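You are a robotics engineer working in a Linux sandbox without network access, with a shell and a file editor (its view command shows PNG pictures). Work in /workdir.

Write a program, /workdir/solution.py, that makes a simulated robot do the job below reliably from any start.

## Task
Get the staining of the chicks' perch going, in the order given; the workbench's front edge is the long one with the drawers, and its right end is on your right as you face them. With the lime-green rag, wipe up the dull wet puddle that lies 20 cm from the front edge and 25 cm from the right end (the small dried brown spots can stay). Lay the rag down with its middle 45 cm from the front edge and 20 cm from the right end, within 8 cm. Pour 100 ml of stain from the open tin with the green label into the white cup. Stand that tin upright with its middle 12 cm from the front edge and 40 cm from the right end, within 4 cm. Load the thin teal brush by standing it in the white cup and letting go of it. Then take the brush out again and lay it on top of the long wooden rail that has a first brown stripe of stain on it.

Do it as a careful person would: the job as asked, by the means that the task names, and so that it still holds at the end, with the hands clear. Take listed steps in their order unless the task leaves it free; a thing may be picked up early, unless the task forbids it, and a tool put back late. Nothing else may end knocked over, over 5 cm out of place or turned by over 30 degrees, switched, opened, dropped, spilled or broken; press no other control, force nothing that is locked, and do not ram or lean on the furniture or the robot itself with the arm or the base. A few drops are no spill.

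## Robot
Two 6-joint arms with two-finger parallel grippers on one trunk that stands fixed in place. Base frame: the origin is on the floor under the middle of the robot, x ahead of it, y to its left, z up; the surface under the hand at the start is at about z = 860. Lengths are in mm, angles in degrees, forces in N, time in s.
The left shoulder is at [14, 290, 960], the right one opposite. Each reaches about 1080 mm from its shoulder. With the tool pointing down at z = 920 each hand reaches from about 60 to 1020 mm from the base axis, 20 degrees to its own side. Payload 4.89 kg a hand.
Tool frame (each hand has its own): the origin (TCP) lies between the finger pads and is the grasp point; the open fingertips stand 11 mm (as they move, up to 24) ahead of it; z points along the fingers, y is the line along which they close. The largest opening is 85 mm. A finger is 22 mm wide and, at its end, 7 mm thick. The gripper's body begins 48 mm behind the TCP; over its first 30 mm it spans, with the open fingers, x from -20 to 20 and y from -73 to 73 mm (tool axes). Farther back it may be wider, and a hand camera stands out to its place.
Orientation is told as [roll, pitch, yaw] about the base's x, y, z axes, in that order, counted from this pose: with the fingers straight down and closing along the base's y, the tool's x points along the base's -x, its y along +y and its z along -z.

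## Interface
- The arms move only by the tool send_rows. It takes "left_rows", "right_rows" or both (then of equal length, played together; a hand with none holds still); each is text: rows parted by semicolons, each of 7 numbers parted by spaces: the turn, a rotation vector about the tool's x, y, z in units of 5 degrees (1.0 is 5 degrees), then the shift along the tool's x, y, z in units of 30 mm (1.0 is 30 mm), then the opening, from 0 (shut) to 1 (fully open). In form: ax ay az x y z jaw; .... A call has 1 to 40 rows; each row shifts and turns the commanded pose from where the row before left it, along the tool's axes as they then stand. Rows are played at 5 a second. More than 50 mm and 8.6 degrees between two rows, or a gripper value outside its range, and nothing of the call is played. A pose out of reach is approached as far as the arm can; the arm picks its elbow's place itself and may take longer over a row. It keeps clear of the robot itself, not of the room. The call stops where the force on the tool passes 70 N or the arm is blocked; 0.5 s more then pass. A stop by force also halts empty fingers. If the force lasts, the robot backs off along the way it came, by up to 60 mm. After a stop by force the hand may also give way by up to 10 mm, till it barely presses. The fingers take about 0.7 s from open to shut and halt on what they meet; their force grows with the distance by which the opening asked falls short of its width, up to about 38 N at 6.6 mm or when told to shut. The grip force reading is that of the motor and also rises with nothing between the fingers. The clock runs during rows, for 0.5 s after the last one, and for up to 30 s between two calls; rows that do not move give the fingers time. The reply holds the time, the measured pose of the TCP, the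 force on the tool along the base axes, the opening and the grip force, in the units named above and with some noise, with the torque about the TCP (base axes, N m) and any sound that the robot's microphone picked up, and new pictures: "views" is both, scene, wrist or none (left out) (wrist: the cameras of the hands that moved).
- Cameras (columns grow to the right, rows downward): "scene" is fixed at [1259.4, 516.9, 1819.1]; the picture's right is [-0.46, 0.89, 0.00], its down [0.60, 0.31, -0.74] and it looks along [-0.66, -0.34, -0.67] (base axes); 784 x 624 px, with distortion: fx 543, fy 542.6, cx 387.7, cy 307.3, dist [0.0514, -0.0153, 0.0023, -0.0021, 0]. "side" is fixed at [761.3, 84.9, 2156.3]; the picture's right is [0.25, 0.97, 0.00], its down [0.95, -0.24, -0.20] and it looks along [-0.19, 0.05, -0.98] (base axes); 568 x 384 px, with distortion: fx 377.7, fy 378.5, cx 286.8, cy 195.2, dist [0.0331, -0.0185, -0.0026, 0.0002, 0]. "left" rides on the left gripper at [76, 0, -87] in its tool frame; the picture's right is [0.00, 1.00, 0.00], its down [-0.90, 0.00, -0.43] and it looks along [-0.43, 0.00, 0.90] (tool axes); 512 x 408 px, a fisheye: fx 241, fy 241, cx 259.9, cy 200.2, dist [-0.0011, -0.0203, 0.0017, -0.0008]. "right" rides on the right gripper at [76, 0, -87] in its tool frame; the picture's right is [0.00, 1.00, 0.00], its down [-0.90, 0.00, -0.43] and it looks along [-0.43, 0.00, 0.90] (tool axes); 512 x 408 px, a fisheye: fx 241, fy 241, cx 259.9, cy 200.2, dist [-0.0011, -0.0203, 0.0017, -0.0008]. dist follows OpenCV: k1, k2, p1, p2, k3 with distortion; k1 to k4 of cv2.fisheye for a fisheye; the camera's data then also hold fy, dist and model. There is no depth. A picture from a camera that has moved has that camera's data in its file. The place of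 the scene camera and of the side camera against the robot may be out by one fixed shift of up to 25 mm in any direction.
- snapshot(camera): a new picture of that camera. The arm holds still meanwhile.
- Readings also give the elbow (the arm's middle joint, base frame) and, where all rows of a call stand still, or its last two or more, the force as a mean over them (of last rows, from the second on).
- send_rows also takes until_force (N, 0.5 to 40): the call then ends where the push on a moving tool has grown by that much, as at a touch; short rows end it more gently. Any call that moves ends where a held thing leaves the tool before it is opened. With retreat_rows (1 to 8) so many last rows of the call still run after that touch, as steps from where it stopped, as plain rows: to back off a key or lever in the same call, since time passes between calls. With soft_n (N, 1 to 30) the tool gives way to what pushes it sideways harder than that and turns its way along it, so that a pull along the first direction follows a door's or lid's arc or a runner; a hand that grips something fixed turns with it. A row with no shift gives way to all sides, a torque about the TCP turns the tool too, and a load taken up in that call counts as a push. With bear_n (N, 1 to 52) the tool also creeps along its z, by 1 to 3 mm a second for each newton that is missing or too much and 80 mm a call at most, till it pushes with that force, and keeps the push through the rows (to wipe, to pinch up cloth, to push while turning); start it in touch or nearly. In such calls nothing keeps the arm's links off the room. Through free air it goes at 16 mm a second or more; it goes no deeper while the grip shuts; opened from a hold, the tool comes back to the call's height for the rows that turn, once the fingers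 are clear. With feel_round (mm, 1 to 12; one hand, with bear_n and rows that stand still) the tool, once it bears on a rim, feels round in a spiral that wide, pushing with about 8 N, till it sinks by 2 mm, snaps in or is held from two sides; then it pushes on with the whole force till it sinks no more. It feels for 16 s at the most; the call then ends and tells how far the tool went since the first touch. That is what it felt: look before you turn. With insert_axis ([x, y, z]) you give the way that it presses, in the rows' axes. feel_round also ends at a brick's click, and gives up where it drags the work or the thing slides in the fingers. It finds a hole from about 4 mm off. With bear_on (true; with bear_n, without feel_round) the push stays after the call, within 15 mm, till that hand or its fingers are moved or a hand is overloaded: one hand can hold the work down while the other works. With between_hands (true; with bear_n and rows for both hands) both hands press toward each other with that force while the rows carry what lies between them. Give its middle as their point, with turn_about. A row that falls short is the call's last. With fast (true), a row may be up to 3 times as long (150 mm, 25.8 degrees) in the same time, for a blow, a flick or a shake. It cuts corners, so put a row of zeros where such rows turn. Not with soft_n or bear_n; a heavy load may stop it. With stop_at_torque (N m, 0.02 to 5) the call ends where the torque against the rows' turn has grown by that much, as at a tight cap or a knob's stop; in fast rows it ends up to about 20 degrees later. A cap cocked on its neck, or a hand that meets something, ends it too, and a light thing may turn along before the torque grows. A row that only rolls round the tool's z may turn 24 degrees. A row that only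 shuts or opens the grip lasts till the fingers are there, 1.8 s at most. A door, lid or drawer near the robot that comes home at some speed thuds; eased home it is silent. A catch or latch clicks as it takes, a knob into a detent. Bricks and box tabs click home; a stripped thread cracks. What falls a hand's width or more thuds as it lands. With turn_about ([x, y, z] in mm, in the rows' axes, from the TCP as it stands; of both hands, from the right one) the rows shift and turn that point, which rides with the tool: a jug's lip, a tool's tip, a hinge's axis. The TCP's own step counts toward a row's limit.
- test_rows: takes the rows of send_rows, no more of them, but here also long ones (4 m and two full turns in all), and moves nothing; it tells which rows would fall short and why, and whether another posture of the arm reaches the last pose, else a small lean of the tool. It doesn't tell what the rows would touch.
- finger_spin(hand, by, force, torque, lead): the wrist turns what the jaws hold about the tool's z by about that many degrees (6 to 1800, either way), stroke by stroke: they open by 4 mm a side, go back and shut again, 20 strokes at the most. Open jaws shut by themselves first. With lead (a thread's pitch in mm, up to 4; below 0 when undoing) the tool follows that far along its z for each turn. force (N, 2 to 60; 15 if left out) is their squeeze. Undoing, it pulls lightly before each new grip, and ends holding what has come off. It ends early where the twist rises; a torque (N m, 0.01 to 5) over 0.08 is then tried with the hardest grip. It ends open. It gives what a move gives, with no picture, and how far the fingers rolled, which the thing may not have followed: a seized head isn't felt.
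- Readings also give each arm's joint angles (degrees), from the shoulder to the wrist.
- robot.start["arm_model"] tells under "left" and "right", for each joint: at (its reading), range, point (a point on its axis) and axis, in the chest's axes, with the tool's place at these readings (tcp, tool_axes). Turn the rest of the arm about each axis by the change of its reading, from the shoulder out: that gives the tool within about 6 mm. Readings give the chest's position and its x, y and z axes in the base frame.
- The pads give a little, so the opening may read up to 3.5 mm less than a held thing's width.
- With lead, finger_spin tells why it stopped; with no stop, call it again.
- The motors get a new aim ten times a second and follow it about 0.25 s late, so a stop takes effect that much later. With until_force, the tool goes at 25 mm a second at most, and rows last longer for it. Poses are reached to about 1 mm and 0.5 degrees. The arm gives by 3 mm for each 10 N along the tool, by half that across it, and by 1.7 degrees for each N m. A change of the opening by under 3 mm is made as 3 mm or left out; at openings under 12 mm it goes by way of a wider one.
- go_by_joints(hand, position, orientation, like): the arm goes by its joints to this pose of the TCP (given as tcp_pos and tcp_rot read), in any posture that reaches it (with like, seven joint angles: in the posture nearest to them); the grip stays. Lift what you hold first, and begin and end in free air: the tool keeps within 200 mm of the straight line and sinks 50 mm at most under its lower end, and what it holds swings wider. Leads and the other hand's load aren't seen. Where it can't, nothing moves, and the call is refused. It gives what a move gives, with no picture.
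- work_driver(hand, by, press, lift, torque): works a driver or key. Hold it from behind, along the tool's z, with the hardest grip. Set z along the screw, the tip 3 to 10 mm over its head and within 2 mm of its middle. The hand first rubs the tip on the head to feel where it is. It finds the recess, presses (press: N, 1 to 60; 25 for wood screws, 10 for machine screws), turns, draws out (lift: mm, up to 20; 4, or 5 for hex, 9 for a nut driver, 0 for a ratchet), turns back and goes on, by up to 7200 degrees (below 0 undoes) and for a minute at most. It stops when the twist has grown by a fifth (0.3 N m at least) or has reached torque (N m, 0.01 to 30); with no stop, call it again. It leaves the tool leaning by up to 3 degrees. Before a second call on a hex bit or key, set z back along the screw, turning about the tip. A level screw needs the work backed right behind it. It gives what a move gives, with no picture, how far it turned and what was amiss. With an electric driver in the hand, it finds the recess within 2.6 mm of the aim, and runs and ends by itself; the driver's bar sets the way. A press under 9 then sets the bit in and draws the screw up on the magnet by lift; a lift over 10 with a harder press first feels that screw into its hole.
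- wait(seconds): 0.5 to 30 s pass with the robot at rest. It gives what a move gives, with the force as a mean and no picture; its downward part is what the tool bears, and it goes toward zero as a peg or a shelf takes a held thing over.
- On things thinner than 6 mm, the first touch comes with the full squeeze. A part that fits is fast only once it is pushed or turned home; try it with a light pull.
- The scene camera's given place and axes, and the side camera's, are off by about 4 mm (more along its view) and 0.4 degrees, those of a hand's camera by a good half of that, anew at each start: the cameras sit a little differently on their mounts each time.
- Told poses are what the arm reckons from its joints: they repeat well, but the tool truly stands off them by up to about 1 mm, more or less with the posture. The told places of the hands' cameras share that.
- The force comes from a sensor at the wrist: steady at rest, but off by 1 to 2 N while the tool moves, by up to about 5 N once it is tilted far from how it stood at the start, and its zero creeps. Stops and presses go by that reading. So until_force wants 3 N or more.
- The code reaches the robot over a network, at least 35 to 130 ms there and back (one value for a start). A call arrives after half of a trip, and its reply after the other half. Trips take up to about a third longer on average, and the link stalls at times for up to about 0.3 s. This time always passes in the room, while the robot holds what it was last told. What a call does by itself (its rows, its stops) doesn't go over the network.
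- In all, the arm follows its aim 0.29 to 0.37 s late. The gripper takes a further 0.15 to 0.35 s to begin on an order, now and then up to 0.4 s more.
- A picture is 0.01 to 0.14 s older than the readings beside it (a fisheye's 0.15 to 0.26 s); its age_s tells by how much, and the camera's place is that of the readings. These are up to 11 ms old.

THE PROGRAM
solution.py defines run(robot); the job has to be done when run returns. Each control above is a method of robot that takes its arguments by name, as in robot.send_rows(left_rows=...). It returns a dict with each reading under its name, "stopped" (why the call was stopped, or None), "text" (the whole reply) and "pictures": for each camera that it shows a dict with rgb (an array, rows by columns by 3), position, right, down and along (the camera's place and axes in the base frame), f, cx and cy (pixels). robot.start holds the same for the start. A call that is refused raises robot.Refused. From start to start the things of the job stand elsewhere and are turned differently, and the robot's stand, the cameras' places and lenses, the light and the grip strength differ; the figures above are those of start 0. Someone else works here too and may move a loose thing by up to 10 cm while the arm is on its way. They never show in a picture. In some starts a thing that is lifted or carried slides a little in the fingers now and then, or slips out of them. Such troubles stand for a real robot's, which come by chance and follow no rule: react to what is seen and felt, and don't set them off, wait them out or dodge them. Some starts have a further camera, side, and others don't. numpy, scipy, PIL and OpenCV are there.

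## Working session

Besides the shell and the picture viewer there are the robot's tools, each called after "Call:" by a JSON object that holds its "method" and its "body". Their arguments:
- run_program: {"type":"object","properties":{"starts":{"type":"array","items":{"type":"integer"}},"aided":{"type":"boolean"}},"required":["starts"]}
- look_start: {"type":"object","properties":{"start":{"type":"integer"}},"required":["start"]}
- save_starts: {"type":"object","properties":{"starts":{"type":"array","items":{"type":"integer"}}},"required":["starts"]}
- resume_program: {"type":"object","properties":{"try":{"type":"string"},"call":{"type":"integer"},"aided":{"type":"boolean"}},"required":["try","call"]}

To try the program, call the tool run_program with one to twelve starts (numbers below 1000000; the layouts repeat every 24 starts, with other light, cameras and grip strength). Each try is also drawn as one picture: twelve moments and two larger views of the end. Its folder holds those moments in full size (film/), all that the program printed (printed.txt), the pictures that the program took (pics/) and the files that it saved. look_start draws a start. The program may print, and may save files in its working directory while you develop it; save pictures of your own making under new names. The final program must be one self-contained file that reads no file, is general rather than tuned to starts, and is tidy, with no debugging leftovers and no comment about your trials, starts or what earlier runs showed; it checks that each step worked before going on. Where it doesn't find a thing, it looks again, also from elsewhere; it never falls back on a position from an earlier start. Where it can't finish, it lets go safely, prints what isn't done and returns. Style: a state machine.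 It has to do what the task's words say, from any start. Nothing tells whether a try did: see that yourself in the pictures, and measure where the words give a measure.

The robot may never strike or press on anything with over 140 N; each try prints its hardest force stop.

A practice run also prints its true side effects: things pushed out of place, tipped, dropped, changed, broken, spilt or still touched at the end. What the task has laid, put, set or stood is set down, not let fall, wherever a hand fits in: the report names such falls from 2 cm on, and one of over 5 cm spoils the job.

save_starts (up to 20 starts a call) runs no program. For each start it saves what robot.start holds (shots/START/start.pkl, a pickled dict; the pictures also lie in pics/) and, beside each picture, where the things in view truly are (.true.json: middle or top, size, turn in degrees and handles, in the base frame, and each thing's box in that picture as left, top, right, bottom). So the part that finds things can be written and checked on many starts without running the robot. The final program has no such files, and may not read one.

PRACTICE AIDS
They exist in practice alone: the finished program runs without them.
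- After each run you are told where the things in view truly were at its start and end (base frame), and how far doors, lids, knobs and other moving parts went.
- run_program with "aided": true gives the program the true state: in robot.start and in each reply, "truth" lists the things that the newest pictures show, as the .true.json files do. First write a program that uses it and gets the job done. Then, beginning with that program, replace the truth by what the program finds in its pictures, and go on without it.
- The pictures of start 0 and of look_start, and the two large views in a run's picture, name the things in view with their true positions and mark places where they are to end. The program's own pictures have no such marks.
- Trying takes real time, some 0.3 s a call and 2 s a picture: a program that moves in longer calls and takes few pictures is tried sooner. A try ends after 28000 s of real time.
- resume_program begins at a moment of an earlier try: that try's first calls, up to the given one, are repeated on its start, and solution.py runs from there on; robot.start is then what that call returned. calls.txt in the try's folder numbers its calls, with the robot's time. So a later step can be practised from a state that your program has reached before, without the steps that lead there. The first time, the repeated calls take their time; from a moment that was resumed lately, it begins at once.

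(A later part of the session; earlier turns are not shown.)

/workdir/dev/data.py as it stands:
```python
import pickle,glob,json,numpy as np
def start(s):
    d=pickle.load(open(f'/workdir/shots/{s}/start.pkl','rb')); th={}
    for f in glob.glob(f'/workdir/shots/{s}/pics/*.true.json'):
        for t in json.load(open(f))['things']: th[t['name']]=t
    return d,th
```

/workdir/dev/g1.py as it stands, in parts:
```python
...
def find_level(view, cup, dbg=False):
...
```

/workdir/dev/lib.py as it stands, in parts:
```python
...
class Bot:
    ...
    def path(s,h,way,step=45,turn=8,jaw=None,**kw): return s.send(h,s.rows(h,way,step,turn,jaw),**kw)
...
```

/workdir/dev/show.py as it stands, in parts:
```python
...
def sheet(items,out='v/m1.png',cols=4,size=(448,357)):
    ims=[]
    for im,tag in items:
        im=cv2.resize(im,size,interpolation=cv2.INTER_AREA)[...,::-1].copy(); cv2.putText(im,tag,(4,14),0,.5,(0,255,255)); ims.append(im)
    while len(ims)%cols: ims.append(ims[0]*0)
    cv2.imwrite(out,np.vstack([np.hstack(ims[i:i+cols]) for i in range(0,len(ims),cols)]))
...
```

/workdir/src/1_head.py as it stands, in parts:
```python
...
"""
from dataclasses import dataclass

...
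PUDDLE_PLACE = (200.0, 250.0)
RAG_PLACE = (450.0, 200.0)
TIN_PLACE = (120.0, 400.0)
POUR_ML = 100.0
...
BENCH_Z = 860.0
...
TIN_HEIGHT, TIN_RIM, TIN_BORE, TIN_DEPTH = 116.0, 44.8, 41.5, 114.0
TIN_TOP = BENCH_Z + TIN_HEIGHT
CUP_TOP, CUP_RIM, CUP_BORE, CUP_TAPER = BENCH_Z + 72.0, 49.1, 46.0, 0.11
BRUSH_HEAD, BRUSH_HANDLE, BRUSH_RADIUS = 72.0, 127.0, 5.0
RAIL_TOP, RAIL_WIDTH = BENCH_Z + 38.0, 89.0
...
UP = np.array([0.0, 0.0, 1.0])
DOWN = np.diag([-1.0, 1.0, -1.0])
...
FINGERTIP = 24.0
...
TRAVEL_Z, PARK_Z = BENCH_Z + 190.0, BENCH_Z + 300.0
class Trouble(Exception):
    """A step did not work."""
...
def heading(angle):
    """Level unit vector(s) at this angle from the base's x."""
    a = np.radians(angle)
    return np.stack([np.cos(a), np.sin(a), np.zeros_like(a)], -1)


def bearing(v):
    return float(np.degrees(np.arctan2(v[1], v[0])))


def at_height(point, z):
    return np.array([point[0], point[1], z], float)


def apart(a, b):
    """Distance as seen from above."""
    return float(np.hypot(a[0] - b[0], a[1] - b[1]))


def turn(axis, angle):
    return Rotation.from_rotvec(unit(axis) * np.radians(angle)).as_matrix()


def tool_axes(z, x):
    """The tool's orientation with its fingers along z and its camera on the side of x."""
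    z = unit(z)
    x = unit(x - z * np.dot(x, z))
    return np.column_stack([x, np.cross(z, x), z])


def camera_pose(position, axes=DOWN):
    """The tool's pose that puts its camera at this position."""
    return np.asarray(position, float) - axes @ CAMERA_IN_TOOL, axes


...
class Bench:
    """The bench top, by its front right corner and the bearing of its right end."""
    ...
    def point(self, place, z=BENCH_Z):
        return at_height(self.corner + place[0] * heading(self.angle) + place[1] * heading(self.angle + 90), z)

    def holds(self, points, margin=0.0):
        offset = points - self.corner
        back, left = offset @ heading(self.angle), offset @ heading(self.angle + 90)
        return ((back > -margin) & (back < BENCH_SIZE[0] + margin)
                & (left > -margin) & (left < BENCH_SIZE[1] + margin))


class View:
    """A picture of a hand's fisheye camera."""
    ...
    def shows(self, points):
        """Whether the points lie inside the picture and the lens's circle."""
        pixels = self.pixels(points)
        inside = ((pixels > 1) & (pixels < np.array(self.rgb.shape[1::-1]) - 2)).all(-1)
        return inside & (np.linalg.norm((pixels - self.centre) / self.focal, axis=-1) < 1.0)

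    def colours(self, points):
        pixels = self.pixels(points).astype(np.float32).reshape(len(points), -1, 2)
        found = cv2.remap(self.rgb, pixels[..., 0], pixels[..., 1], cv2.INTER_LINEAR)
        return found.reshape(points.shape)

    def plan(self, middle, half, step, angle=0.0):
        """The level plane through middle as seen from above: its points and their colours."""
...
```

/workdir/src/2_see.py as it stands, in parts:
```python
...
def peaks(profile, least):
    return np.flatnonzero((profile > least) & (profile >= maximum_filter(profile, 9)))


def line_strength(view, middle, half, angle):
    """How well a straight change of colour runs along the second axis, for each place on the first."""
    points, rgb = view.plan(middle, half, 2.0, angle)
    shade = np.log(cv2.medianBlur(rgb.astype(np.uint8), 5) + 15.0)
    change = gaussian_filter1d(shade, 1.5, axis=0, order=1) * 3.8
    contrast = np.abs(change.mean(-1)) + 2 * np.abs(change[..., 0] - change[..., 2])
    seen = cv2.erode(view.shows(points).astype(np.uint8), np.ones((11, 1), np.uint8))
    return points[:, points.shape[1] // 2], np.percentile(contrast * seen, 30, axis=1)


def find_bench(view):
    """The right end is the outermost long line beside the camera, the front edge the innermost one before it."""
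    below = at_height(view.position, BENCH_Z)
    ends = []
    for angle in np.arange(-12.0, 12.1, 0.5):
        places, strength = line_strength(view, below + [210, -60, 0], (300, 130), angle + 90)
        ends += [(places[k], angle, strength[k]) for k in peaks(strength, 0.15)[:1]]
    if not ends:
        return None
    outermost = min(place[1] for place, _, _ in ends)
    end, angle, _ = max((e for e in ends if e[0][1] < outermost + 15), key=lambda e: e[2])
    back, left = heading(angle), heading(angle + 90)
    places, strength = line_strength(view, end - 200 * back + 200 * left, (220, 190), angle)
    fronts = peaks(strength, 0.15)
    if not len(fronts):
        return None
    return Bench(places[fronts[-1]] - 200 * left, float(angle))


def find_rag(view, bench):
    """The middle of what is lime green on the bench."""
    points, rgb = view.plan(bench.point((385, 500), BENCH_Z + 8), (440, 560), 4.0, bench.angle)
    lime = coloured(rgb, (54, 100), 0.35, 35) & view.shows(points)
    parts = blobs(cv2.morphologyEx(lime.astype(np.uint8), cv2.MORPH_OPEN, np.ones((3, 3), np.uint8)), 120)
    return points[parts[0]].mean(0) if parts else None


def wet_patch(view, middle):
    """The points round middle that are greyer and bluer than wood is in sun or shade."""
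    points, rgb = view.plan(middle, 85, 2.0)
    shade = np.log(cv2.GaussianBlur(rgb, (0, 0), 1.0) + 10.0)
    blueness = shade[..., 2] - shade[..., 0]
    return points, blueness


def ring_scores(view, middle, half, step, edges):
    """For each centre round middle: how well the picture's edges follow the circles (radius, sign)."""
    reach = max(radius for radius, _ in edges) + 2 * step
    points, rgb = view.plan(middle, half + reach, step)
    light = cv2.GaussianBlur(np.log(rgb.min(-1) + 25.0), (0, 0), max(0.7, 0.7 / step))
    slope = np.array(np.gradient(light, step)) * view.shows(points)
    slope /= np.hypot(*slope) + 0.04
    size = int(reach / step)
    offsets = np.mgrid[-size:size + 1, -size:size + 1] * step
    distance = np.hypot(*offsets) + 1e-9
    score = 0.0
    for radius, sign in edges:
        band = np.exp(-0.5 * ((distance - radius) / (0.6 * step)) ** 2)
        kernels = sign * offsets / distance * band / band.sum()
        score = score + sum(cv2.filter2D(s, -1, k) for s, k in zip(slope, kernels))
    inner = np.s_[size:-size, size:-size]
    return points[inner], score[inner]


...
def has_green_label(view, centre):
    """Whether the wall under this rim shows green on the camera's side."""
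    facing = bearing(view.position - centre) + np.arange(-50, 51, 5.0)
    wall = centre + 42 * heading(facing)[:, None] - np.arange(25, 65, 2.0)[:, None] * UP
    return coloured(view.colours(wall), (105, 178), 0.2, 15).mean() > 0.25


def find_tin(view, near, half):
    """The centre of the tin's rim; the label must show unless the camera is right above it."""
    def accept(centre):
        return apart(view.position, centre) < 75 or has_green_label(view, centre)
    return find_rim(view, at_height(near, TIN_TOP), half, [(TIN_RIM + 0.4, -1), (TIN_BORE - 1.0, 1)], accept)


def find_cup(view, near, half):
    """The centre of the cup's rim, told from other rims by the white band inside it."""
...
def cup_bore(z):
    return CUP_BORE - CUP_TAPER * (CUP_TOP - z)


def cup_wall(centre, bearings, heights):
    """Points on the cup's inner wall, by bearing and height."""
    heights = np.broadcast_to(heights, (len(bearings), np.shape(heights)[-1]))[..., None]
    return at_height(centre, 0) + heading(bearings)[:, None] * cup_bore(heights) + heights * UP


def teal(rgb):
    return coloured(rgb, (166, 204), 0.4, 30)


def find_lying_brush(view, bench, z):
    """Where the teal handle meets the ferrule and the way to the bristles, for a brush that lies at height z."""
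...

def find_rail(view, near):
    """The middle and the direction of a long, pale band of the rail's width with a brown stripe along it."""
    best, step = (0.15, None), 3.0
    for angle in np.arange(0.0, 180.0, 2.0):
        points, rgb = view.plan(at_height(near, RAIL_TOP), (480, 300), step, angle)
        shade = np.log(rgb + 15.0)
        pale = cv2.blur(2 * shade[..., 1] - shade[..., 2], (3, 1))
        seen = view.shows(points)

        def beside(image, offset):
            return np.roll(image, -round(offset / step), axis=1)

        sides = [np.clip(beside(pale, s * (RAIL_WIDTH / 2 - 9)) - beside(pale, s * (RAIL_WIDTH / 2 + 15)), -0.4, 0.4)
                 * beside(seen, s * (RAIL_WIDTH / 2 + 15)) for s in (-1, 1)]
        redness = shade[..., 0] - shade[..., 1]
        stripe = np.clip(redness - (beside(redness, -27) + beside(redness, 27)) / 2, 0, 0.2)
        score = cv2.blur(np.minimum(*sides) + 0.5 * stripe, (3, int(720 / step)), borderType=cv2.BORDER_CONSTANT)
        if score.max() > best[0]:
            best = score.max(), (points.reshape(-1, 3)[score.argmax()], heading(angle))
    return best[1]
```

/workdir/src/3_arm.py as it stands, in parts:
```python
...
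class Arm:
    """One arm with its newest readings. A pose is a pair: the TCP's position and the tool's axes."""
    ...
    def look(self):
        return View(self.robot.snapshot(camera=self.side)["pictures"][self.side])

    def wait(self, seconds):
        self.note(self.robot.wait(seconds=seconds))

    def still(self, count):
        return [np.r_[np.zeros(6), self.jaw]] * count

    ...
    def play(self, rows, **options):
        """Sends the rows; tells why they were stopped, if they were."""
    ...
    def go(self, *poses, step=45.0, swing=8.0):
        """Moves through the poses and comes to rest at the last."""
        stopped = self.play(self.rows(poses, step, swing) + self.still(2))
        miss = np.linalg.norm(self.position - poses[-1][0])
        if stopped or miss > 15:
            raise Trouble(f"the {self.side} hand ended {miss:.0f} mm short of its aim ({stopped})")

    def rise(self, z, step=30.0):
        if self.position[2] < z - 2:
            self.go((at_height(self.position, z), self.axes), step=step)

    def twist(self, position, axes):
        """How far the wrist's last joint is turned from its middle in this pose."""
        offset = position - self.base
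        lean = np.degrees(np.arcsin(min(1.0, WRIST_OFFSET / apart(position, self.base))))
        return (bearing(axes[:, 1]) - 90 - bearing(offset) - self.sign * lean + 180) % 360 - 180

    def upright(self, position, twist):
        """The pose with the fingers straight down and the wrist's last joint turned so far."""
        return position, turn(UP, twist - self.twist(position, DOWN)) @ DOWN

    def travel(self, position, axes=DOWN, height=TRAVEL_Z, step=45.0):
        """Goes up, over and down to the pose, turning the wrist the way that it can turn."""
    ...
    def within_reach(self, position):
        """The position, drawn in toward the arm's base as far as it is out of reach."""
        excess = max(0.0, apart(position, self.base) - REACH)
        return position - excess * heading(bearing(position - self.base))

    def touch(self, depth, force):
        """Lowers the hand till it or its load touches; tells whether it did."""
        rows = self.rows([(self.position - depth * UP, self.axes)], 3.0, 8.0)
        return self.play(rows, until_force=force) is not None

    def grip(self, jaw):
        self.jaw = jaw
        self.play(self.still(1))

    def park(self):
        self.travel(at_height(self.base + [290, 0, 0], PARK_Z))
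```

```bash
cd /workdir && cat > dev/w1.py <<'E'
import sys,time,pickle; sys.path.insert(0,'dev')
from data import *; from show import *
exec(open('src/1_head.py').read()+open('src/2_see.py').read())
def wetness(view, middle):
    points, rgb = view.plan(middle, 90, 2.0)
    shade = np.log(cv2.GaussianBlur(rgb, (0, 0), 1.0) + 8.0)
    blue, light = shade[..., 2] - shade[..., 0], shade[..., 0]
    dry = np.linalg.norm(points - middle, axis=-1) > 60
    return rgb, blue, light, dry
it=[]
for r,i in (('005_start14',0),('005_start14',14),('005_start8',0),('005_start8',13),('007_start3',3),('007_start3',1)):
    L=pickle.load(open(f'runs/{r}/log.pkl','rb')); d,th=start(int(r[9:])); w=th['workbench']['top']; c=np.array([w[0]-385+200,w[1]-800+250,860.])
    rgb,blue,light,dry=wetness(View(L[i]['pic']),c)
    sc=np.full((280,280,3),255,np.uint8)
    for m,col in((~dry,(255,0,0)),(dry,(0,0,0))):
        sc[np.clip((0.2-blue[m])*280,0,279).astype(int),np.clip((light[m]-3.2)*110,0,279).astype(int)]=col
    it+=[(rgb.astype(np.uint8),r),(cv2.cvtColor(np.clip((blue+.7)*300,0,255).astype(np.uint8),cv2.COLOR_GRAY2RGB),''),(sc,'')]
sheet(it,cols=6,size=(280,280))
E
python dev/w1.py
```

```text
(no output)
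```

View /workdir/v/m1.png

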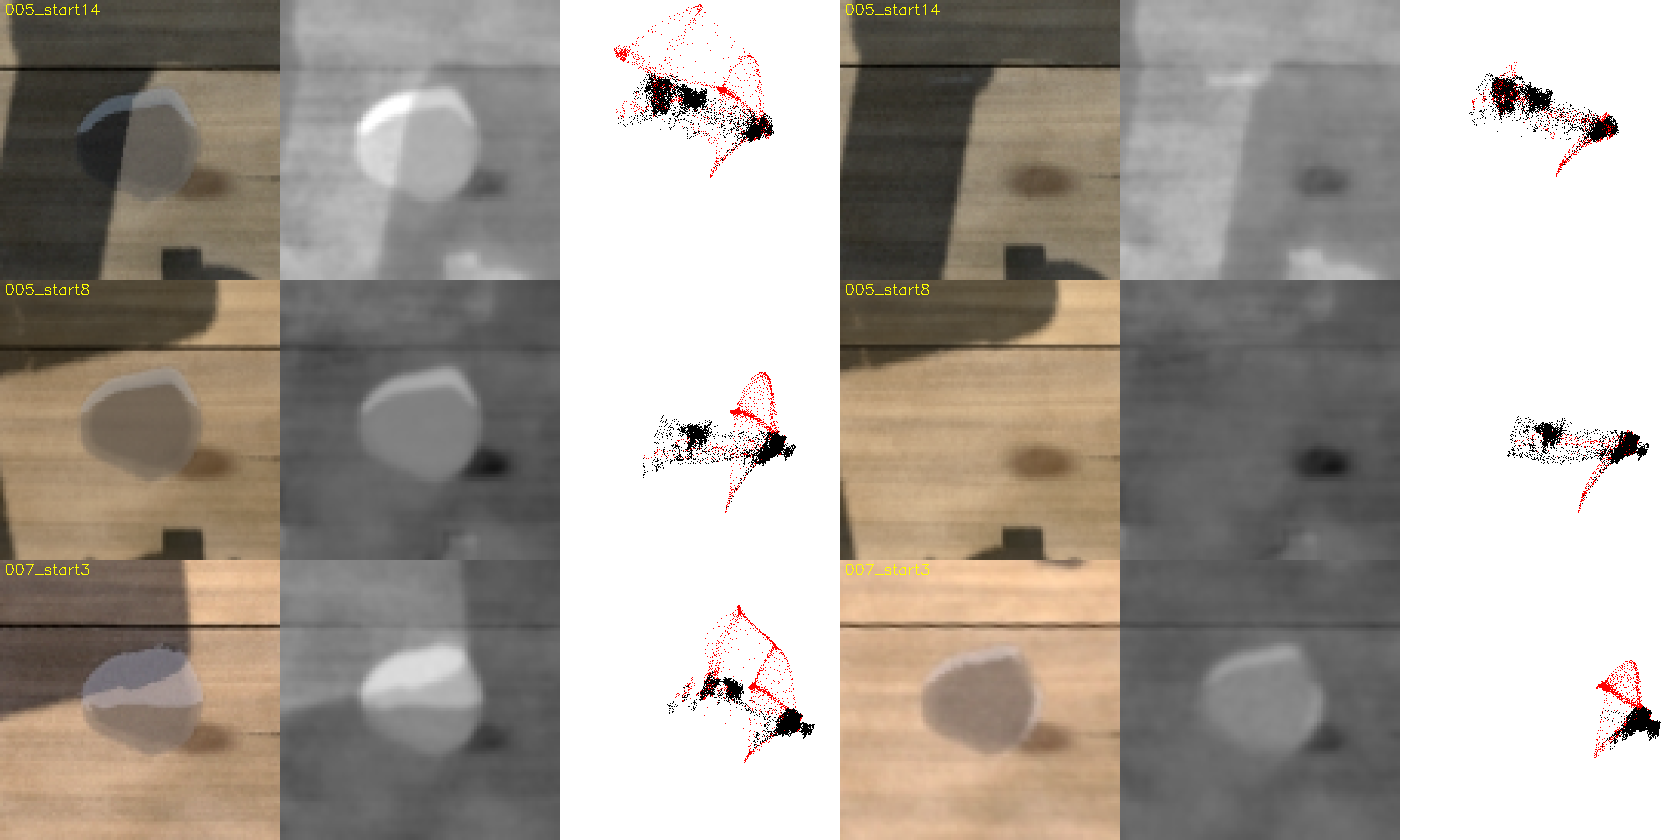

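```bash
cd /workdir && python - <<'E'
s=open('src/2_see.py').read()
a=s.index('def line_strength'); b=s.index('def find_rag')
s=s[:a]+'''def line_strength(view, middle, half, angle):
    """How well a straight border of two colours runs along the second axis, for each place on the first."""
    points, rgb = view.plan(middle, half, 2.0, angle)
    shade = np.log(cv2.medianBlur(rgb.astype(np.uint8), 11) + 15.0)
    change = gaussian_filter1d(shade, 2.0, axis=0, order=1) * 5.0
    contrast = np.abs(change.mean(-1)) + 2 * np.abs(change[..., 0] - change[..., 2])
    seen = cv2.erode(view.shows(points).astype(np.uint8), np.ones((17, 1), np.uint8))
    return points[:, points.shape[1] // 2], np.percentile(contrast * seen, 30, axis=1)


def find_bench(view):
    """The right end is the outermost long border beside the camera, the front edge the innermost one before it."""
    below = at_height(view.position, BENCH_Z)
    ends = []
    for angle in np.arange(-12.0, 12.1, 0.5):
        places, strength = line_strength(view, below + [210, -60, 0], (300, 130), angle + 90)
        ends += [(places[k], angle, strength[k]) for k in peaks(strength, 0.22)[:1]]
    if not ends:
        return None
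    outermost = min(place[1] for place, _, _ in ends)
    end, angle, _ = max((e for e in ends if e[0][1] < outermost + 15), key=lambda e: e[2])
    back, left = heading(angle), heading(angle + 90)
    places, strength = line_strength(view, end - 200 * back + 200 * left, (220, 190), angle)
    fronts = peaks(strength, 0.22)
    if not len(fronts):
        return None
    return Bench(places[fronts[-1]] - 200 * left, float(angle))


'''+s[b:]
a=s.index('def wet_patch'); b=s.index('def ring_scores')
s=s[:a]+'''def wet_points(view, middle):
    """The points round middle, one for each 4 square mm, that mirror the sky: bluer than wood is in sun or shade."""
    points, rgb = view.plan(middle, 100, 2.0)
    shade = np.log(cv2.GaussianBlur(rgb, (0, 0), 1.0) + 8.0)
    blueness, light = shade[..., 2] - shade[..., 0], shade[..., 0]
    distance = np.linalg.norm(points - middle, axis=-1)
    dry = (distance > 60) & view.shows(points)
    wood = np.polyval(np.polyfit(light[dry], blueness[dry], 1), np.clip(light, *np.percentile(light[dry], [2, 98])))
    wet = (blueness > wood + 0.15) & (distance < 75) & view.shows(points)
    return points[cv2.morphologyEx(wet.astype(np.uint8), cv2.MORPH_OPEN, np.ones((2, 2), np.uint8)) > 0]


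'''+s[b:]
s=s.replace('''    """The centre of the tin's rim; the label must show unless the camera is right above it."""
    def accept(centre):
        return apart(view.position, centre) < 75 or has_green_label(view, centre)
''','''    """The centre of the tin's rim; the label must show unless the camera looks steeply down on it."""
    def accept(centre):
        return apart(view.position, centre) < 110 or has_green_label(view, centre)
''')
s=s.replace('''def teal(rgb):''','''def find_level(view, cup):
    """The height of the stain in the cup, from where it mirrors the white band of the far wall."""
    far = bearing(cup - view.position) + np.arange(-56, 57, 4.0)
    heights = np.arange(CUP_TOP - 28, CUP_TOP - 6, 0.25)
    wall = view.colours(cup_wall(cup, far, heights))[..., 2]
    band_foot = heights[gaussian_filter1d(np.log(wall + 20), 4, order=1, mode="nearest").argmax(1)][:, None]
    white = wall[:, -8:].mean(1, keepdims=True)
    levels = np.arange(BENCH_Z + 15, CUP_TOP - 12, 0.1)
    score = 0.0
    for edge, weight in ((band_foot, -1.0), (np.full_like(band_foot, CUP_TOP), 0.6)):
        mirrored = cup_wall(cup, far, edge) + 2 * (levels - edge)[..., None] * UP
        slope = gaussian_filter1d(view.colours(mirrored)[..., 2], 8, order=1, mode="nearest") * 20 / (white + 20)
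        score = score + np.mean(np.clip(weight * slope, -0.2, 0.2) * (levels < band_foot - 2), axis=0)
    return float(levels[score.argmax()]) if score.max() > 0.07 else None


def teal(rgb):''')
s=s.replace('''def find_rail(view, near):
    """The middle and the direction of a long, pale band of the rail's width with a brown stripe along it."""
    best, step = (0.15, None), 3.0
    for angle in np.arange(0.0, 180.0, 2.0):
''','''def handle_fit(view, tips, ways):
    """For brushes with these tips and ways toward the handle: how well the picture's teal fits each."""
    depth = cv2.distanceTransform(teal(view.rgb).astype(np.uint8), cv2.DIST_L2, 5)
    along = BRUSH_HEAD + np.arange(5.0, BRUSH_HANDLE - 25, 4.0)
    pixels = view.pixels(tips[:, None] + along[:, None] * ways[:, None]).astype(np.float32)
    return np.sqrt(cv2.remap(depth, pixels[..., 0], pixels[..., 1], cv2.INTER_LINEAR)).mean(1)


def find_standing_brush(view, cup):
    """The tip and the way to the handle of a brush that stands in the cup and leans on its rim."""
    leans, skews = (grid.ravel() for grid in np.meshgrid(np.arange(0.0, 360.0, 1.0), np.arange(-60.0, 61.0, 3.0)))
    tips = at_height(cup, BENCH_Z + 6.5) - 35 * heading(leans + skews)
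    ways = at_height(cup, CUP_TOP + 7.3) + CUP_BORE * heading(leans) - tips
    ways /= np.linalg.norm(ways, axis=1, keepdims=True)
    fit = handle_fit(view, tips, ways)
    return (tips[fit.argmax()], ways[fit.argmax()]) if fit.max() > 1.2 else None


def find_rail(view, near, angles):
    """The middle and the direction of a long, pale band of the rail's width with a brown stripe along it."""
    best, step = (0.15, None), 3.0
    for angle in angles:
''')
s=s.rstrip('\n')+'\n\n\n'
open('src/2_see.py','w').write(s)
s=open('src/1_head.py').read()
s=s.replace("BRUSH_HEAD, BRUSH_HANDLE, BRUSH_RADIUS = 72.0, 127.0, 5.0","BRUSH_HEAD, BRUSH_HANDLE, BRUSH_RADIUS = 66.0, 133.0, 5.0").rstrip('\n')+'\n\n\n'
open('src/1_head.py','w').write(s)
E
cat > src/4_job.py <<'E'
# ---------------------------------------------------------------- poses for the work

TIN_WAY = heading(60.0)  # from the tin's middle to where its wall is pinched; it pours the other way
TIN_AXES = tool_axes(-UP, np.cross(TIN_WAY, UP))
TIN_WALL, TIN_BITE = 42.0, 8.0
TIN_CARRY = CUP_TOP + 25 + TIN_HEIGHT
CARRY_TILT, LIP_BACK = 20.0, 16.0
BRUSH_HOLD = 141.0  # from the brush's tip to where it is gripped


def tin_pose(place, rim_z):
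    """The pose that holds the tin upright at this place with its rim at this height."""
    return at_height(place, rim_z - TIN_BITE) + TIN_WALL * TIN_WAY, TIN_AXES


def pour_pose(cup, tilt):
    """The pose that holds the tilted tin's lip over the cup and its wall clear of the cup and the rail."""
    angle = np.radians(tilt)
    over_rim = (CUP_RIM - LIP_BACK) / np.tan(angle) + 12 / np.sin(angle)
    lip = at_height(cup, max(CUP_TOP + over_rim, RAIL_TOP + 12 + TIN_HEIGHT * np.cos(angle))) + LIP_BACK * TIN_WAY
    axes = turn(np.cross(TIN_WAY, UP), tilt) @ TIN_AXES
    return lip - axes @ [0.0, 2 * TIN_WALL, -TIN_BITE], axes


def tin_capacity(tilt):
    """How many ml the tin can hold at this tilt."""
    across = np.linspace(-TIN_BORE, TIN_BORE, 201)
    depth = np.maximum(0.0, TIN_DEPTH - (across + TIN_BORE) * np.tan(np.radians(tilt)))
    return np.sum(2 * np.sqrt(TIN_BORE ** 2 - across ** 2) * depth) * (across[1] - across[0]) / 1000


def watch_pose(cup):
    """The left hand's pose beside the cup from which its camera sees the stain's level."""
    out = heading(143.0)
    axes = tool_axes(turn(np.cross(UP, out), 20) @ -UP, np.cross(UP, out))
    return camera_pose(at_height(cup, BENCH_Z + 189) + 132 * out, axes)


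def brush_axes(way, slope):
    """The tool's axes for a brush whose tip points this level way and so many degrees down."""
    return turn(np.cross(UP, way), slope) @ tool_axes(-UP, way)


# ---------------------------------------------------------------- the job

class Job:
    """A state machine: each state is a method that does one step, checks it and returns the next state."""

    STEPS = ("wipe up the puddle", "lay the rag down", "pour the stain", "stand the tin",
             "load the brush", "lay the brush on the rail")
    RETRY = {"survey": "survey",
             "take_rag": "take_rag", "wipe": "take_rag", "lay_rag": "take_rag", "check_rag": "take_rag",
             "watch_cup": "watch_cup", "take_tin": "take_tin", "pour": "watch_cup", "stand_tin": "take_tin",
             "check_tin": "take_tin", "find_rail": "find_rail", "take_brush": "take_brush",
             "stand_brush": "take_brush", "retake_brush": "take_brush", "lay_brush": "take_brush",
             "check_brush": "take_brush"}
    TRIES = 4

    def __init__(self, robot):
        self.robot = robot
        self.left, self.right = Arm(robot, "left"), Arm(robot, "right")
        self.done = set()
        self.bench = self.puddle = self.tin = self.cup = self.rail = None
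        self.first_level = self.brush_tip = None
        self.taken_at = {}

    def work(self):
        state, failures = "survey", Counter()
        while state != "end":
            try:
                state = getattr(self, state)()
            except (Trouble, self.robot.Refused) as trouble:
                print(f"{state}: {trouble}")
                failures[state] += 1
                self.let_go()
                state = self.RETRY[state] if failures[state] < self.TRIES else "end"
        self.clear_hands()
        missing = [step for step in self.STEPS if step not in self.done]
        print("Not done: " + ", ".join(missing) if missing else "The job is done.")

    # ---- helpers of the states

    def search(self, arm, name, find):
        """Looks over the arm's side of the bench from one place after another till the thing is found."""
        for back, left, height in ((150, 0, 350), (300, -130, 400), (60, 130, 400), (380, 60, 330)):
            place = self.bench.point((back, left + (800 if arm is self.left else 280)), BENCH_Z + height)
            arm.travel(arm.within_reach(place))
            found = find(arm.look())
            if found is not None:
                return found
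        raise Trouble(f"the {name} is not to be seen")

    @staticmethod
    def close_in(arm, name, place, pose_for, find, tolerance):
        """Goes to the pose for the thing's place and follows the thing till it is seen where it was expected."""
        for _ in range(4):
            arm.travel(*pose_for(place))
            seen = find(arm.look(), place)
            if seen is None:
                raise Trouble(f"the {name} is not where it was")
            if np.linalg.norm(np.subtract(seen, place)) < tolerance:
                return seen
            place = seen
        raise Trouble(f"the {name} does not stay in one place")

    def take(self, arm, name):
        """Notes where the thing was gripped, so that it can be put back."""
        if not arm.holds():
            raise Trouble(f"the fingers missed the {name}")
        self.taken_at[arm] = arm.position, arm.axes

    def release(self, arm, jaw):
        arm.grip(jaw)
        self.taken_at.pop(arm, None)

    def let_go(self):
        """Puts back whatever a hand still holds and lifts both hands."""
        for arm in (self.right, self.left):
            try:
                if arm.holds() and arm in self.taken_at:
                    position, axes = self.taken_at[arm]
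                    arm.travel(position + 12 * UP, axes, height=TIN_CARRY, step=20)
                    arm.touch(14, 4)
                self.release(arm, max(arm.jaw, 0.4))
                arm.rise(TRAVEL_Z)
            except (Trouble, self.robot.Refused) as trouble:
                print(f"letting go: {trouble}")

    def clear_hands(self):
        for arm in (self.left, self.right):
            try:
                arm.park()
            except (Trouble, self.robot.Refused) as trouble:
                print(f"clearing the hands: {trouble}")

    # ---- the puddle and the rag

    def survey(self):
        """Finds the bench's front right corner; two looks from different places must agree."""
        self.left.park()
        seen = []
        for place in ((376, -420, 1213), (330, -490, 1280), (420, -340, 1280), (300, -400, 1150), (460, -520, 1300)):
            self.right.travel(np.array(place, float))
            bench = find_bench(self.right.look())
            if bench is None:
                continue
            for other in seen:
                if apart(bench.corner, other.corner) < 20:
                    self.bench = Bench((bench.corner + other.corner) / 2, (bench.angle + other.angle) / 2)
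                    self.puddle = self.bench.point(PUDDLE_PLACE)
                    self.aim_at_wet(self.look_for_wet())
                    return "take_rag"
            seen.append(bench)
        raise Trouble("the bench's corner is not to be seen")

    def look_for_wet(self):
        middle = self.bench.point(PUDDLE_PLACE)
        self.right.travel(*camera_pose(middle + [70, 0, 280], turn([0, 1, 0], 15) @ DOWN))
        return wet_points(self.right.look(), middle)

    def aim_at_wet(self, wet):
        """Aims the wiping at the wet points; tells whether there are more than a few drops."""
        if len(wet) > 30:
            self.puddle = wet.mean(0)
        return len(wet) > 30

    def over_rag(self, rag):
        return self.right.within_reach(at_height(rag, TRAVEL_Z + 15) - [74, 0, 0]), DOWN

    def take_rag(self):
        arm = self.right
        arm.jaw = 1.0
        rag = self.search(arm, "rag", lambda view: find_rag(view, self.bench))
        rag = self.close_in(arm, "rag", rag, self.over_rag, lambda view, _: find_rag(view, self.bench), 30)
        arm.jaw = 0.7
        arm.go((arm.within_reach(at_height(rag, BENCH_Z + 70)), DOWN))
        seen = find_rag(arm.look(), self.bench)
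        if seen is None or apart(seen, rag) > 45:
            raise Trouble("the rag has moved")
        arm.touch(60, 5)
        rows = arm.still(3)
        arm.jaw = 0.0
        arm.play(rows + arm.still(7), bear_n=8)
        self.take(arm, "rag")
        arm.rise(BENCH_Z + 60, step=15)
        return "lay_rag" if "wipe up the puddle" in self.done else "wipe"

    def lower_rag(self, place):
        arm = self.right
        arm.travel(at_height(place, BENCH_Z + 60), height=BENCH_Z + 230, step=30)
        if not arm.holds():
            raise Trouble("the rag has slipped out")
        arm.touch(45, 5)

    def wipe(self):
        arm = self.right
        self.lower_rag(self.puddle)
        lanes = ((-45, 0), (45, 0), (45, 22), (-45, 22), (-45, -22), (45, -22), (45, 0), (-55, 0), (0, 0))
        way = [(at_height(self.puddle + [x, y, 0], arm.position[2]), DOWN) for x, y in lanes]
        stopped = arm.play(arm.rows(way, 18, 8), bear_n=6)
        if stopped or not arm.holds():
            raise Trouble(f"the wiping was cut short ({stopped})")
        self.done.add("wipe up the puddle")
        return "lay_rag"

    def lay_rag(self):
        self.lower_rag(self.bench.point(RAG_PLACE))
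        self.release(self.right, 0.7)
        self.right.rise(TRAVEL_Z + 30)
        return "check_rag"

    def check_rag(self):
        self.right.jaw = 1.0
        if self.aim_at_wet(self.look_for_wet()):
            self.done.discard("wipe up the puddle")
            raise Trouble("some of the puddle is left")
        goal = self.bench.point(RAG_PLACE)
        self.right.travel(*self.over_rag(goal))
        rag = find_rag(self.right.look(), self.bench)
        if rag is None or apart(rag, goal) > 55:
            raise Trouble("the rag does not lie at its place")
        self.done.add("lay the rag down")
        return "watch_cup"

    # ---- the tin and the cup

    def seek_cup(self):
        middle = self.bench.point((250, 600))
        return self.search(self.left, "cup", lambda view: find_cup(view, middle, 300))

    def watch_cup(self):
        """Sets the left hand's camera beside the cup and reads the level before the pour."""
        arm = self.left
        arm.jaw = 0.0
        self.cup = self.close_in(arm, "cup", self.seek_cup(), watch_pose, lambda view, cup: find_cup(view, cup, 110), 15)
        if self.first_level is None:
            self.first_level = self.read_level()
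        return "take_tin"

    def read_level(self):
        for _ in range(3):
            view = self.left.look()
            level = find_level(view, self.cup)
            if level is not None:
                return level
            self.left.wait(1.0)
        raise Trouble("the level in the cup is not to be seen")

    def poured(self):
        level = self.read_level()
        return np.pi * cup_bore((level + self.first_level) / 2) ** 2 * (level - self.first_level) / 1000

    def take_tin(self):
        arm = self.right
        arm.jaw = 0.4
        middle = self.bench.point((280, 450))
        tin = self.search(arm, "tin", lambda view: find_tin(view, middle, 300))
        tin = self.close_in(arm, "tin", tin, lambda place: tin_pose(place, TIN_TOP + 80),
                            lambda view, place: find_tin(view, place, 110), 12)
        arm.go(tin_pose(tin, TIN_TOP + 45), step=20)
        seen = find_tin(arm.look(), tin, 20)
        if seen is None or apart(seen, tin) > 8:
            raise Trouble("the tin has moved")
        if arm.touch(45, 6):
            raise Trouble("the fingers met the tin's rim")
        arm.grip(0.0)
        self.take(arm, "tin")
        arm.rise(arm.position[2] + 12, step=6)
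        arm.look()
        if not arm.holds():
            raise Trouble("the tin has slipped out")
        self.tin = tin
        return "stand_tin" if "pour the stain" in self.done else "pour"

    def tilt_tin(self, start, end, swing):
        tilts = np.linspace(start, end, 2 + int(abs(end - start) / 3))[1:]
        self.right.go(*(pour_pose(self.cup, tilt) for tilt in tilts), step=15, swing=swing)

    def pour(self):
        """Tilts the tin step by step, each time by a part of what the cup still lacks."""
        arm = self.right
        arm.go(tin_pose(self.tin, TIN_CARRY), step=15)
        arm.go(pour_pose(self.cup, CARRY_TILT), step=15, swing=2.5)
        arm.look()
        cup = find_cup(self.left.look(), self.cup, 20)
        if cup is None or apart(cup, self.cup) > 5:
            raise Trouble("the cup has moved")
        tilt, poured, gained = CARRY_TILT, self.poured(), 0.0
        try:
            while poured < POUR_ML - 3:
                lack = POUR_ML - poured - 0.2 * max(gained, 0.0)
                keep = tin_capacity(tilt) - np.clip(0.85 * lack, 2.0, 40.0)
                if keep < tin_capacity(85.0):
                    raise Trouble("the tin is empty")
                before, tilt = tilt, brentq(lambda angle: tin_capacity(angle) - keep, tilt, 85.0)
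                self.tilt_tin(before, tilt, 1.5)
                arm.wait(1.0)
                level = find_level(self.left.look(), self.cup)
                if level is None or level > self.first_level + 0.7:
                    arm.wait(2.5)
                gained = self.poured() - poured
                poured += gained
                print(f"  tilt {tilt:.1f} poured {poured:.0f}")
            self.done.add("pour the stain")
        finally:
            arm.look()
            self.tilt_tin(tilt, CARRY_TILT, 3.0)
        print(f"Poured {self.poured():.0f} ml.")
        return "stand_tin"

    def tin_goal(self):
        return self.bench.point(TIN_PLACE)

    def stand_tin(self):
        arm, goal = self.right, self.tin_goal()
        arm.rise(TIN_CARRY - TIN_BITE, step=15)
        arm.go(tin_pose(goal, TIN_CARRY), step=15, swing=2.5)
        arm.go(tin_pose(goal, TIN_TOP + 22), step=15)
        arm.look()
        if not (arm.holds() and arm.touch(34, 4)):
            raise Trouble("the tin did not meet the bench")
        self.release(arm, 0.4)
        arm.go(tin_pose(goal, TIN_TOP + 80), step=20)
        return "check_tin"

    def check_tin(self):
        tin = find_tin(self.right.look(), self.tin_goal(), 60)
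        if tin is None or apart(tin, self.tin_goal()) > 22:
            raise Trouble("the tin does not stand at its place")
        self.done.add("stand the tin")
        self.left.look()
        self.right.park()
        return "find_rail"

    # ---- the brush

    def find_rail(self):
        near = self.bench.point((330, 900))
        self.rail = self.search(self.left, "rail", lambda view: find_rail(view, near, np.arange(0.0, 180.0, 2.0)))
        return "take_brush"

    def over_brush(self, brush, z=BENCH_Z + 130):
        """The pose over the brush's handle, the camera on the side of the bristles as far as the wrist turns."""
        ferrule, way = brush
        position = at_height(ferrule - (BRUSH_HOLD - BRUSH_HEAD) * way, z)
        return self.left.upright(position, np.clip(self.left.twist(position, tool_axes(-UP, way)), -172, 172))

    def take_brush(self):
        arm, z = self.left, BENCH_Z + BRUSH_RADIUS
        arm.jaw = 0.3
        brush = self.search(arm, "brush", lambda view: find_lying_brush(view, self.bench, z))
        brush = self.close_in(arm, "brush", brush, self.over_brush,
                              lambda view, _: find_lying_brush(view, self.bench, z), 15)
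        arm.go(self.over_brush(brush, BENCH_Z + 70))
        arm.look()
        if not arm.touch(55, 4):
            raise Trouble("the fingers did not meet the bench")
        touched = arm.position[2]
        arm.go((arm.position + 2.5 * UP, arm.axes))
        arm.grip(0.0)
        self.take(arm, "brush")
        self.brush_tip = np.array([BRUSH_HOLD, 0.0, FINGERTIP - BRUSH_RADIUS + arm.position[2] - touched - 0.5])
        arm.rise(BENCH_Z + 50, step=10)
        arm.look()
        return "lay_brush" if "load the brush" in self.done else "stand_brush"

    def dip_pose(self, cup, ahead, z, slope, way=None):
        """The pose that holds the brush's tip so far beyond the cup's middle, toward the arm's base by default."""
        way = heading(bearing(self.left.base - cup)) if way is None else way
        axes = brush_axes(way, slope)
        return at_height(cup, z) + ahead * way - axes @ self.brush_tip, axes

    def stand_brush(self):
        arm = self.left
        self.cup = cup = self.close_in(arm, "cup", self.cup, lambda place: self.dip_pose(place, 60, CUP_TOP + 50, 20),
                                       lambda view, place: find_cup(view, place, 110), 12)
        if not arm.holds():
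            raise Trouble("the brush has slipped out")
        arm.go(self.dip_pose(cup, 5, CUP_TOP + 13, 47), step=20, swing=5)
        arm.go(self.dip_pose(cup, 32, BENCH_Z + 9, 45), step=10)
        arm.look()
        self.release(arm, 0.4)
        arm.go((arm.position - 60 * arm.axes[:, 2], arm.axes), step=15)
        arm.wait(2.5)
        return "retake_brush"

    def retake_brush(self):
        arm = self.left
        view = arm.look()
        cup = find_cup(view, self.cup, 30)
        self.cup = self.cup if cup is None else cup
        brush = find_standing_brush(view, self.cup)
        if brush is None:
            raise Trouble("the brush does not stand in the cup")
        self.done.add("load the brush")
        tip, up_handle = brush
        way = heading(bearing(-up_handle))
        axes = brush_axes(way, np.degrees(np.arcsin(up_handle[2])))
        self.brush_tip = np.array([BRUSH_HOLD, 0.0, 12.0])
        position = tip - axes @ self.brush_tip
        arm.go((position - 35 * axes[:, 2], axes), step=15)
        arm.look()
        arm.go((position, axes), step=10)
        arm.grip(0.0)
        arm.look()
        if not arm.holds():
            raise Trouble("the fingers missed the brush")
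        arm.go(self.dip_pose(self.cup, 5, CUP_TOP + 13, 47, way), step=10)
        arm.wait(2.0)
        arm.go(self.dip_pose(self.cup, 5, CUP_TOP + 90, 0, way), step=20, swing=5)
        arm.look()
        return "lay_brush"

    def over_rail(self, rail, z=RAIL_TOP + 150):
        middle, way = rail
        poses = [(at_height(middle - 42 * w, z), tool_axes(-UP, w)) for w in (way, -way)]
        return min(poses, key=lambda pose: abs(self.left.twist(*pose)))

    def lay_brush(self):
        arm = self.left
        arm.travel(*self.over_rail(self.rail), step=30)
        arm.look()
        arm.go(self.over_rail(self.rail, RAIL_TOP + FINGERTIP + 20), step=20)
        arm.look()
        if not arm.holds():
            raise Trouble("the brush has slipped out")
        if not arm.touch(30, 3):
            raise Trouble("the brush did not meet the rail")
        self.release(arm, 0.3)
        arm.go(self.over_rail(self.rail, RAIL_TOP + 130), step=20)
        return "check_brush"

    def check_brush(self):
        brush = find_lying_brush(self.left.look(), self.bench, RAIL_TOP + BRUSH_RADIUS)
        middle, way = self.rail
        if brush is None or abs(np.cross(brush[0] - 33 * brush[1] - middle, way)[2]) > RAIL_WIDTH / 2 - 10:
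            raise Trouble("the brush does not lie on the rail")
        self.done.add("lay the brush on the rail")
        return "end"


def run(robot):
    Job(robot).work()
E
python - <<'E'
s=open('/workdir/src/3_arm.py').read()
s=s.replace('''    def park(self):''','''    def holds(self):
        return self.jaw == 0.0 and self.gap > 1.5

    def park(self):''')
open('/workdir/src/3_arm.py','w').write(s)
s=open('/workdir/src/1_head.py').read()
s=s.replace('from dataclasses import dataclass','from collections import Counter\nfrom dataclasses import dataclass')
open('/workdir/src/1_head.py','w').write(s)
E
cat > dev/build.sh <<'E'
#!/bin/sh
# build.sh [dev]: solution.py from src, with the logging wrapper for "dev"
cd /workdir
cat src/1_head.py src/2_see.py src/3_arm.py src/4_job.py > solution.py
if [ "$1" = dev ]; then shift; cat "$@" dev/wrap.py >> solution.py; fi
python -c "import solution" && python -m pyflakes solution.py 2>/dev/null; rm -rf __pycache__
E
chmod +x dev/build.sh; dev/build.sh dev
cat > dev/t2.py <<'E'
import sys,time,pickle; sys.path.insert(0,'dev')
from data import *; from show import *
exec(''.join(open(f'src/{n}.py').read() for n in('1_head','2_see','3_arm','4_job')))
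np.set_printoptions(precision=1,suppress=True,linewidth=200)
L=pickle.load(open('runs/007_start3/log.pkl','rb')); V=[View(l['pic']) for l in L]
B=find_bench(V[1]); print(B, len(wet_points(V[3],B.point(PUDDLE_PLACE))), find_rag(V[4],B), find_tin(V[5],np.array([530,10,0]),110), find_tin(V[1],B.point((280,450)),300))
print(find_cup(V[0],B.point((250,600)),300)); c=find_cup(V[6],np.array([393,123,0]),110); print(c,find_level(V[6],c))
print(find_lying_brush(V[0],B,865),find_lying_brush(V[7],B,865)); print(find_rail(V[0],B.point((330,900)),np.arange(0,180,2.)),find_rail(V[8],B.point((330,900)),np.arange(80,100,2.)))
L=pickle.load(open('runs/005_start3/log.pkl','rb')); v=View(L[8]['pic']); t=time.time(); c=find_cup(v,np.array([393,123,0]),30); print(c,find_standing_brush(v,np.array([393,123,932.])),time.time()-t)
print([round(tin_capacity(a)) for a in(20,30,40,50,55,60,70,85)], pour_pose(np.zeros(3),50), watch_pose(np.zeros(3)), brush_axes(heading(0.),45))
E
python dev/t2.py
```

```text
Bench(corner=array([ 212.5, -434.1,  860. ]), angle=1.0) 621 [ 822.6 -256.5  868. ] [534.1   8.6 976. ] [526.2   6.8 976. ]
[389.9 119.1 932. ]
[393.9 119.4 932. ] 893.1000000000041
(array([235.7, 236.1, 865. ]), array([-0.4, -0.9, -0. ])) (array([237.5, 233.3, 865. ]), array([-0.4, -0.9, -0. ]))
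(array([532.7, 510.5, 898. ]), array([0., 1., 0.])) (array([538.7, 726.5, 898. ]), array([0., 1., 0.]))
[389.9 122.9 932. ] (array([365. , 144.1, 866.5]), array([ 0.6, -0.4,  0.7])) 0.0666341781616211
[535, 487, 428, 349, 296, 238, 131, 17] (array([  38.1,   65.9, 1043.8]), array([[ 0.9, -0.3,  0.4],
       [-0.5, -0.6,  0.7],
       [ 0. , -0.8, -0.6]])) (array([-35.9, 122.2, 967.2]), array([[-0.6, -0.8,  0.3],
       [-0.8,  0.6, -0.2],
       [-0. , -0.3, -0.9]])) [[ 0.7  0.  -0.7]
 [ 0.  -1.   0. ]
 [-0.7  0.  -0.7]]
```

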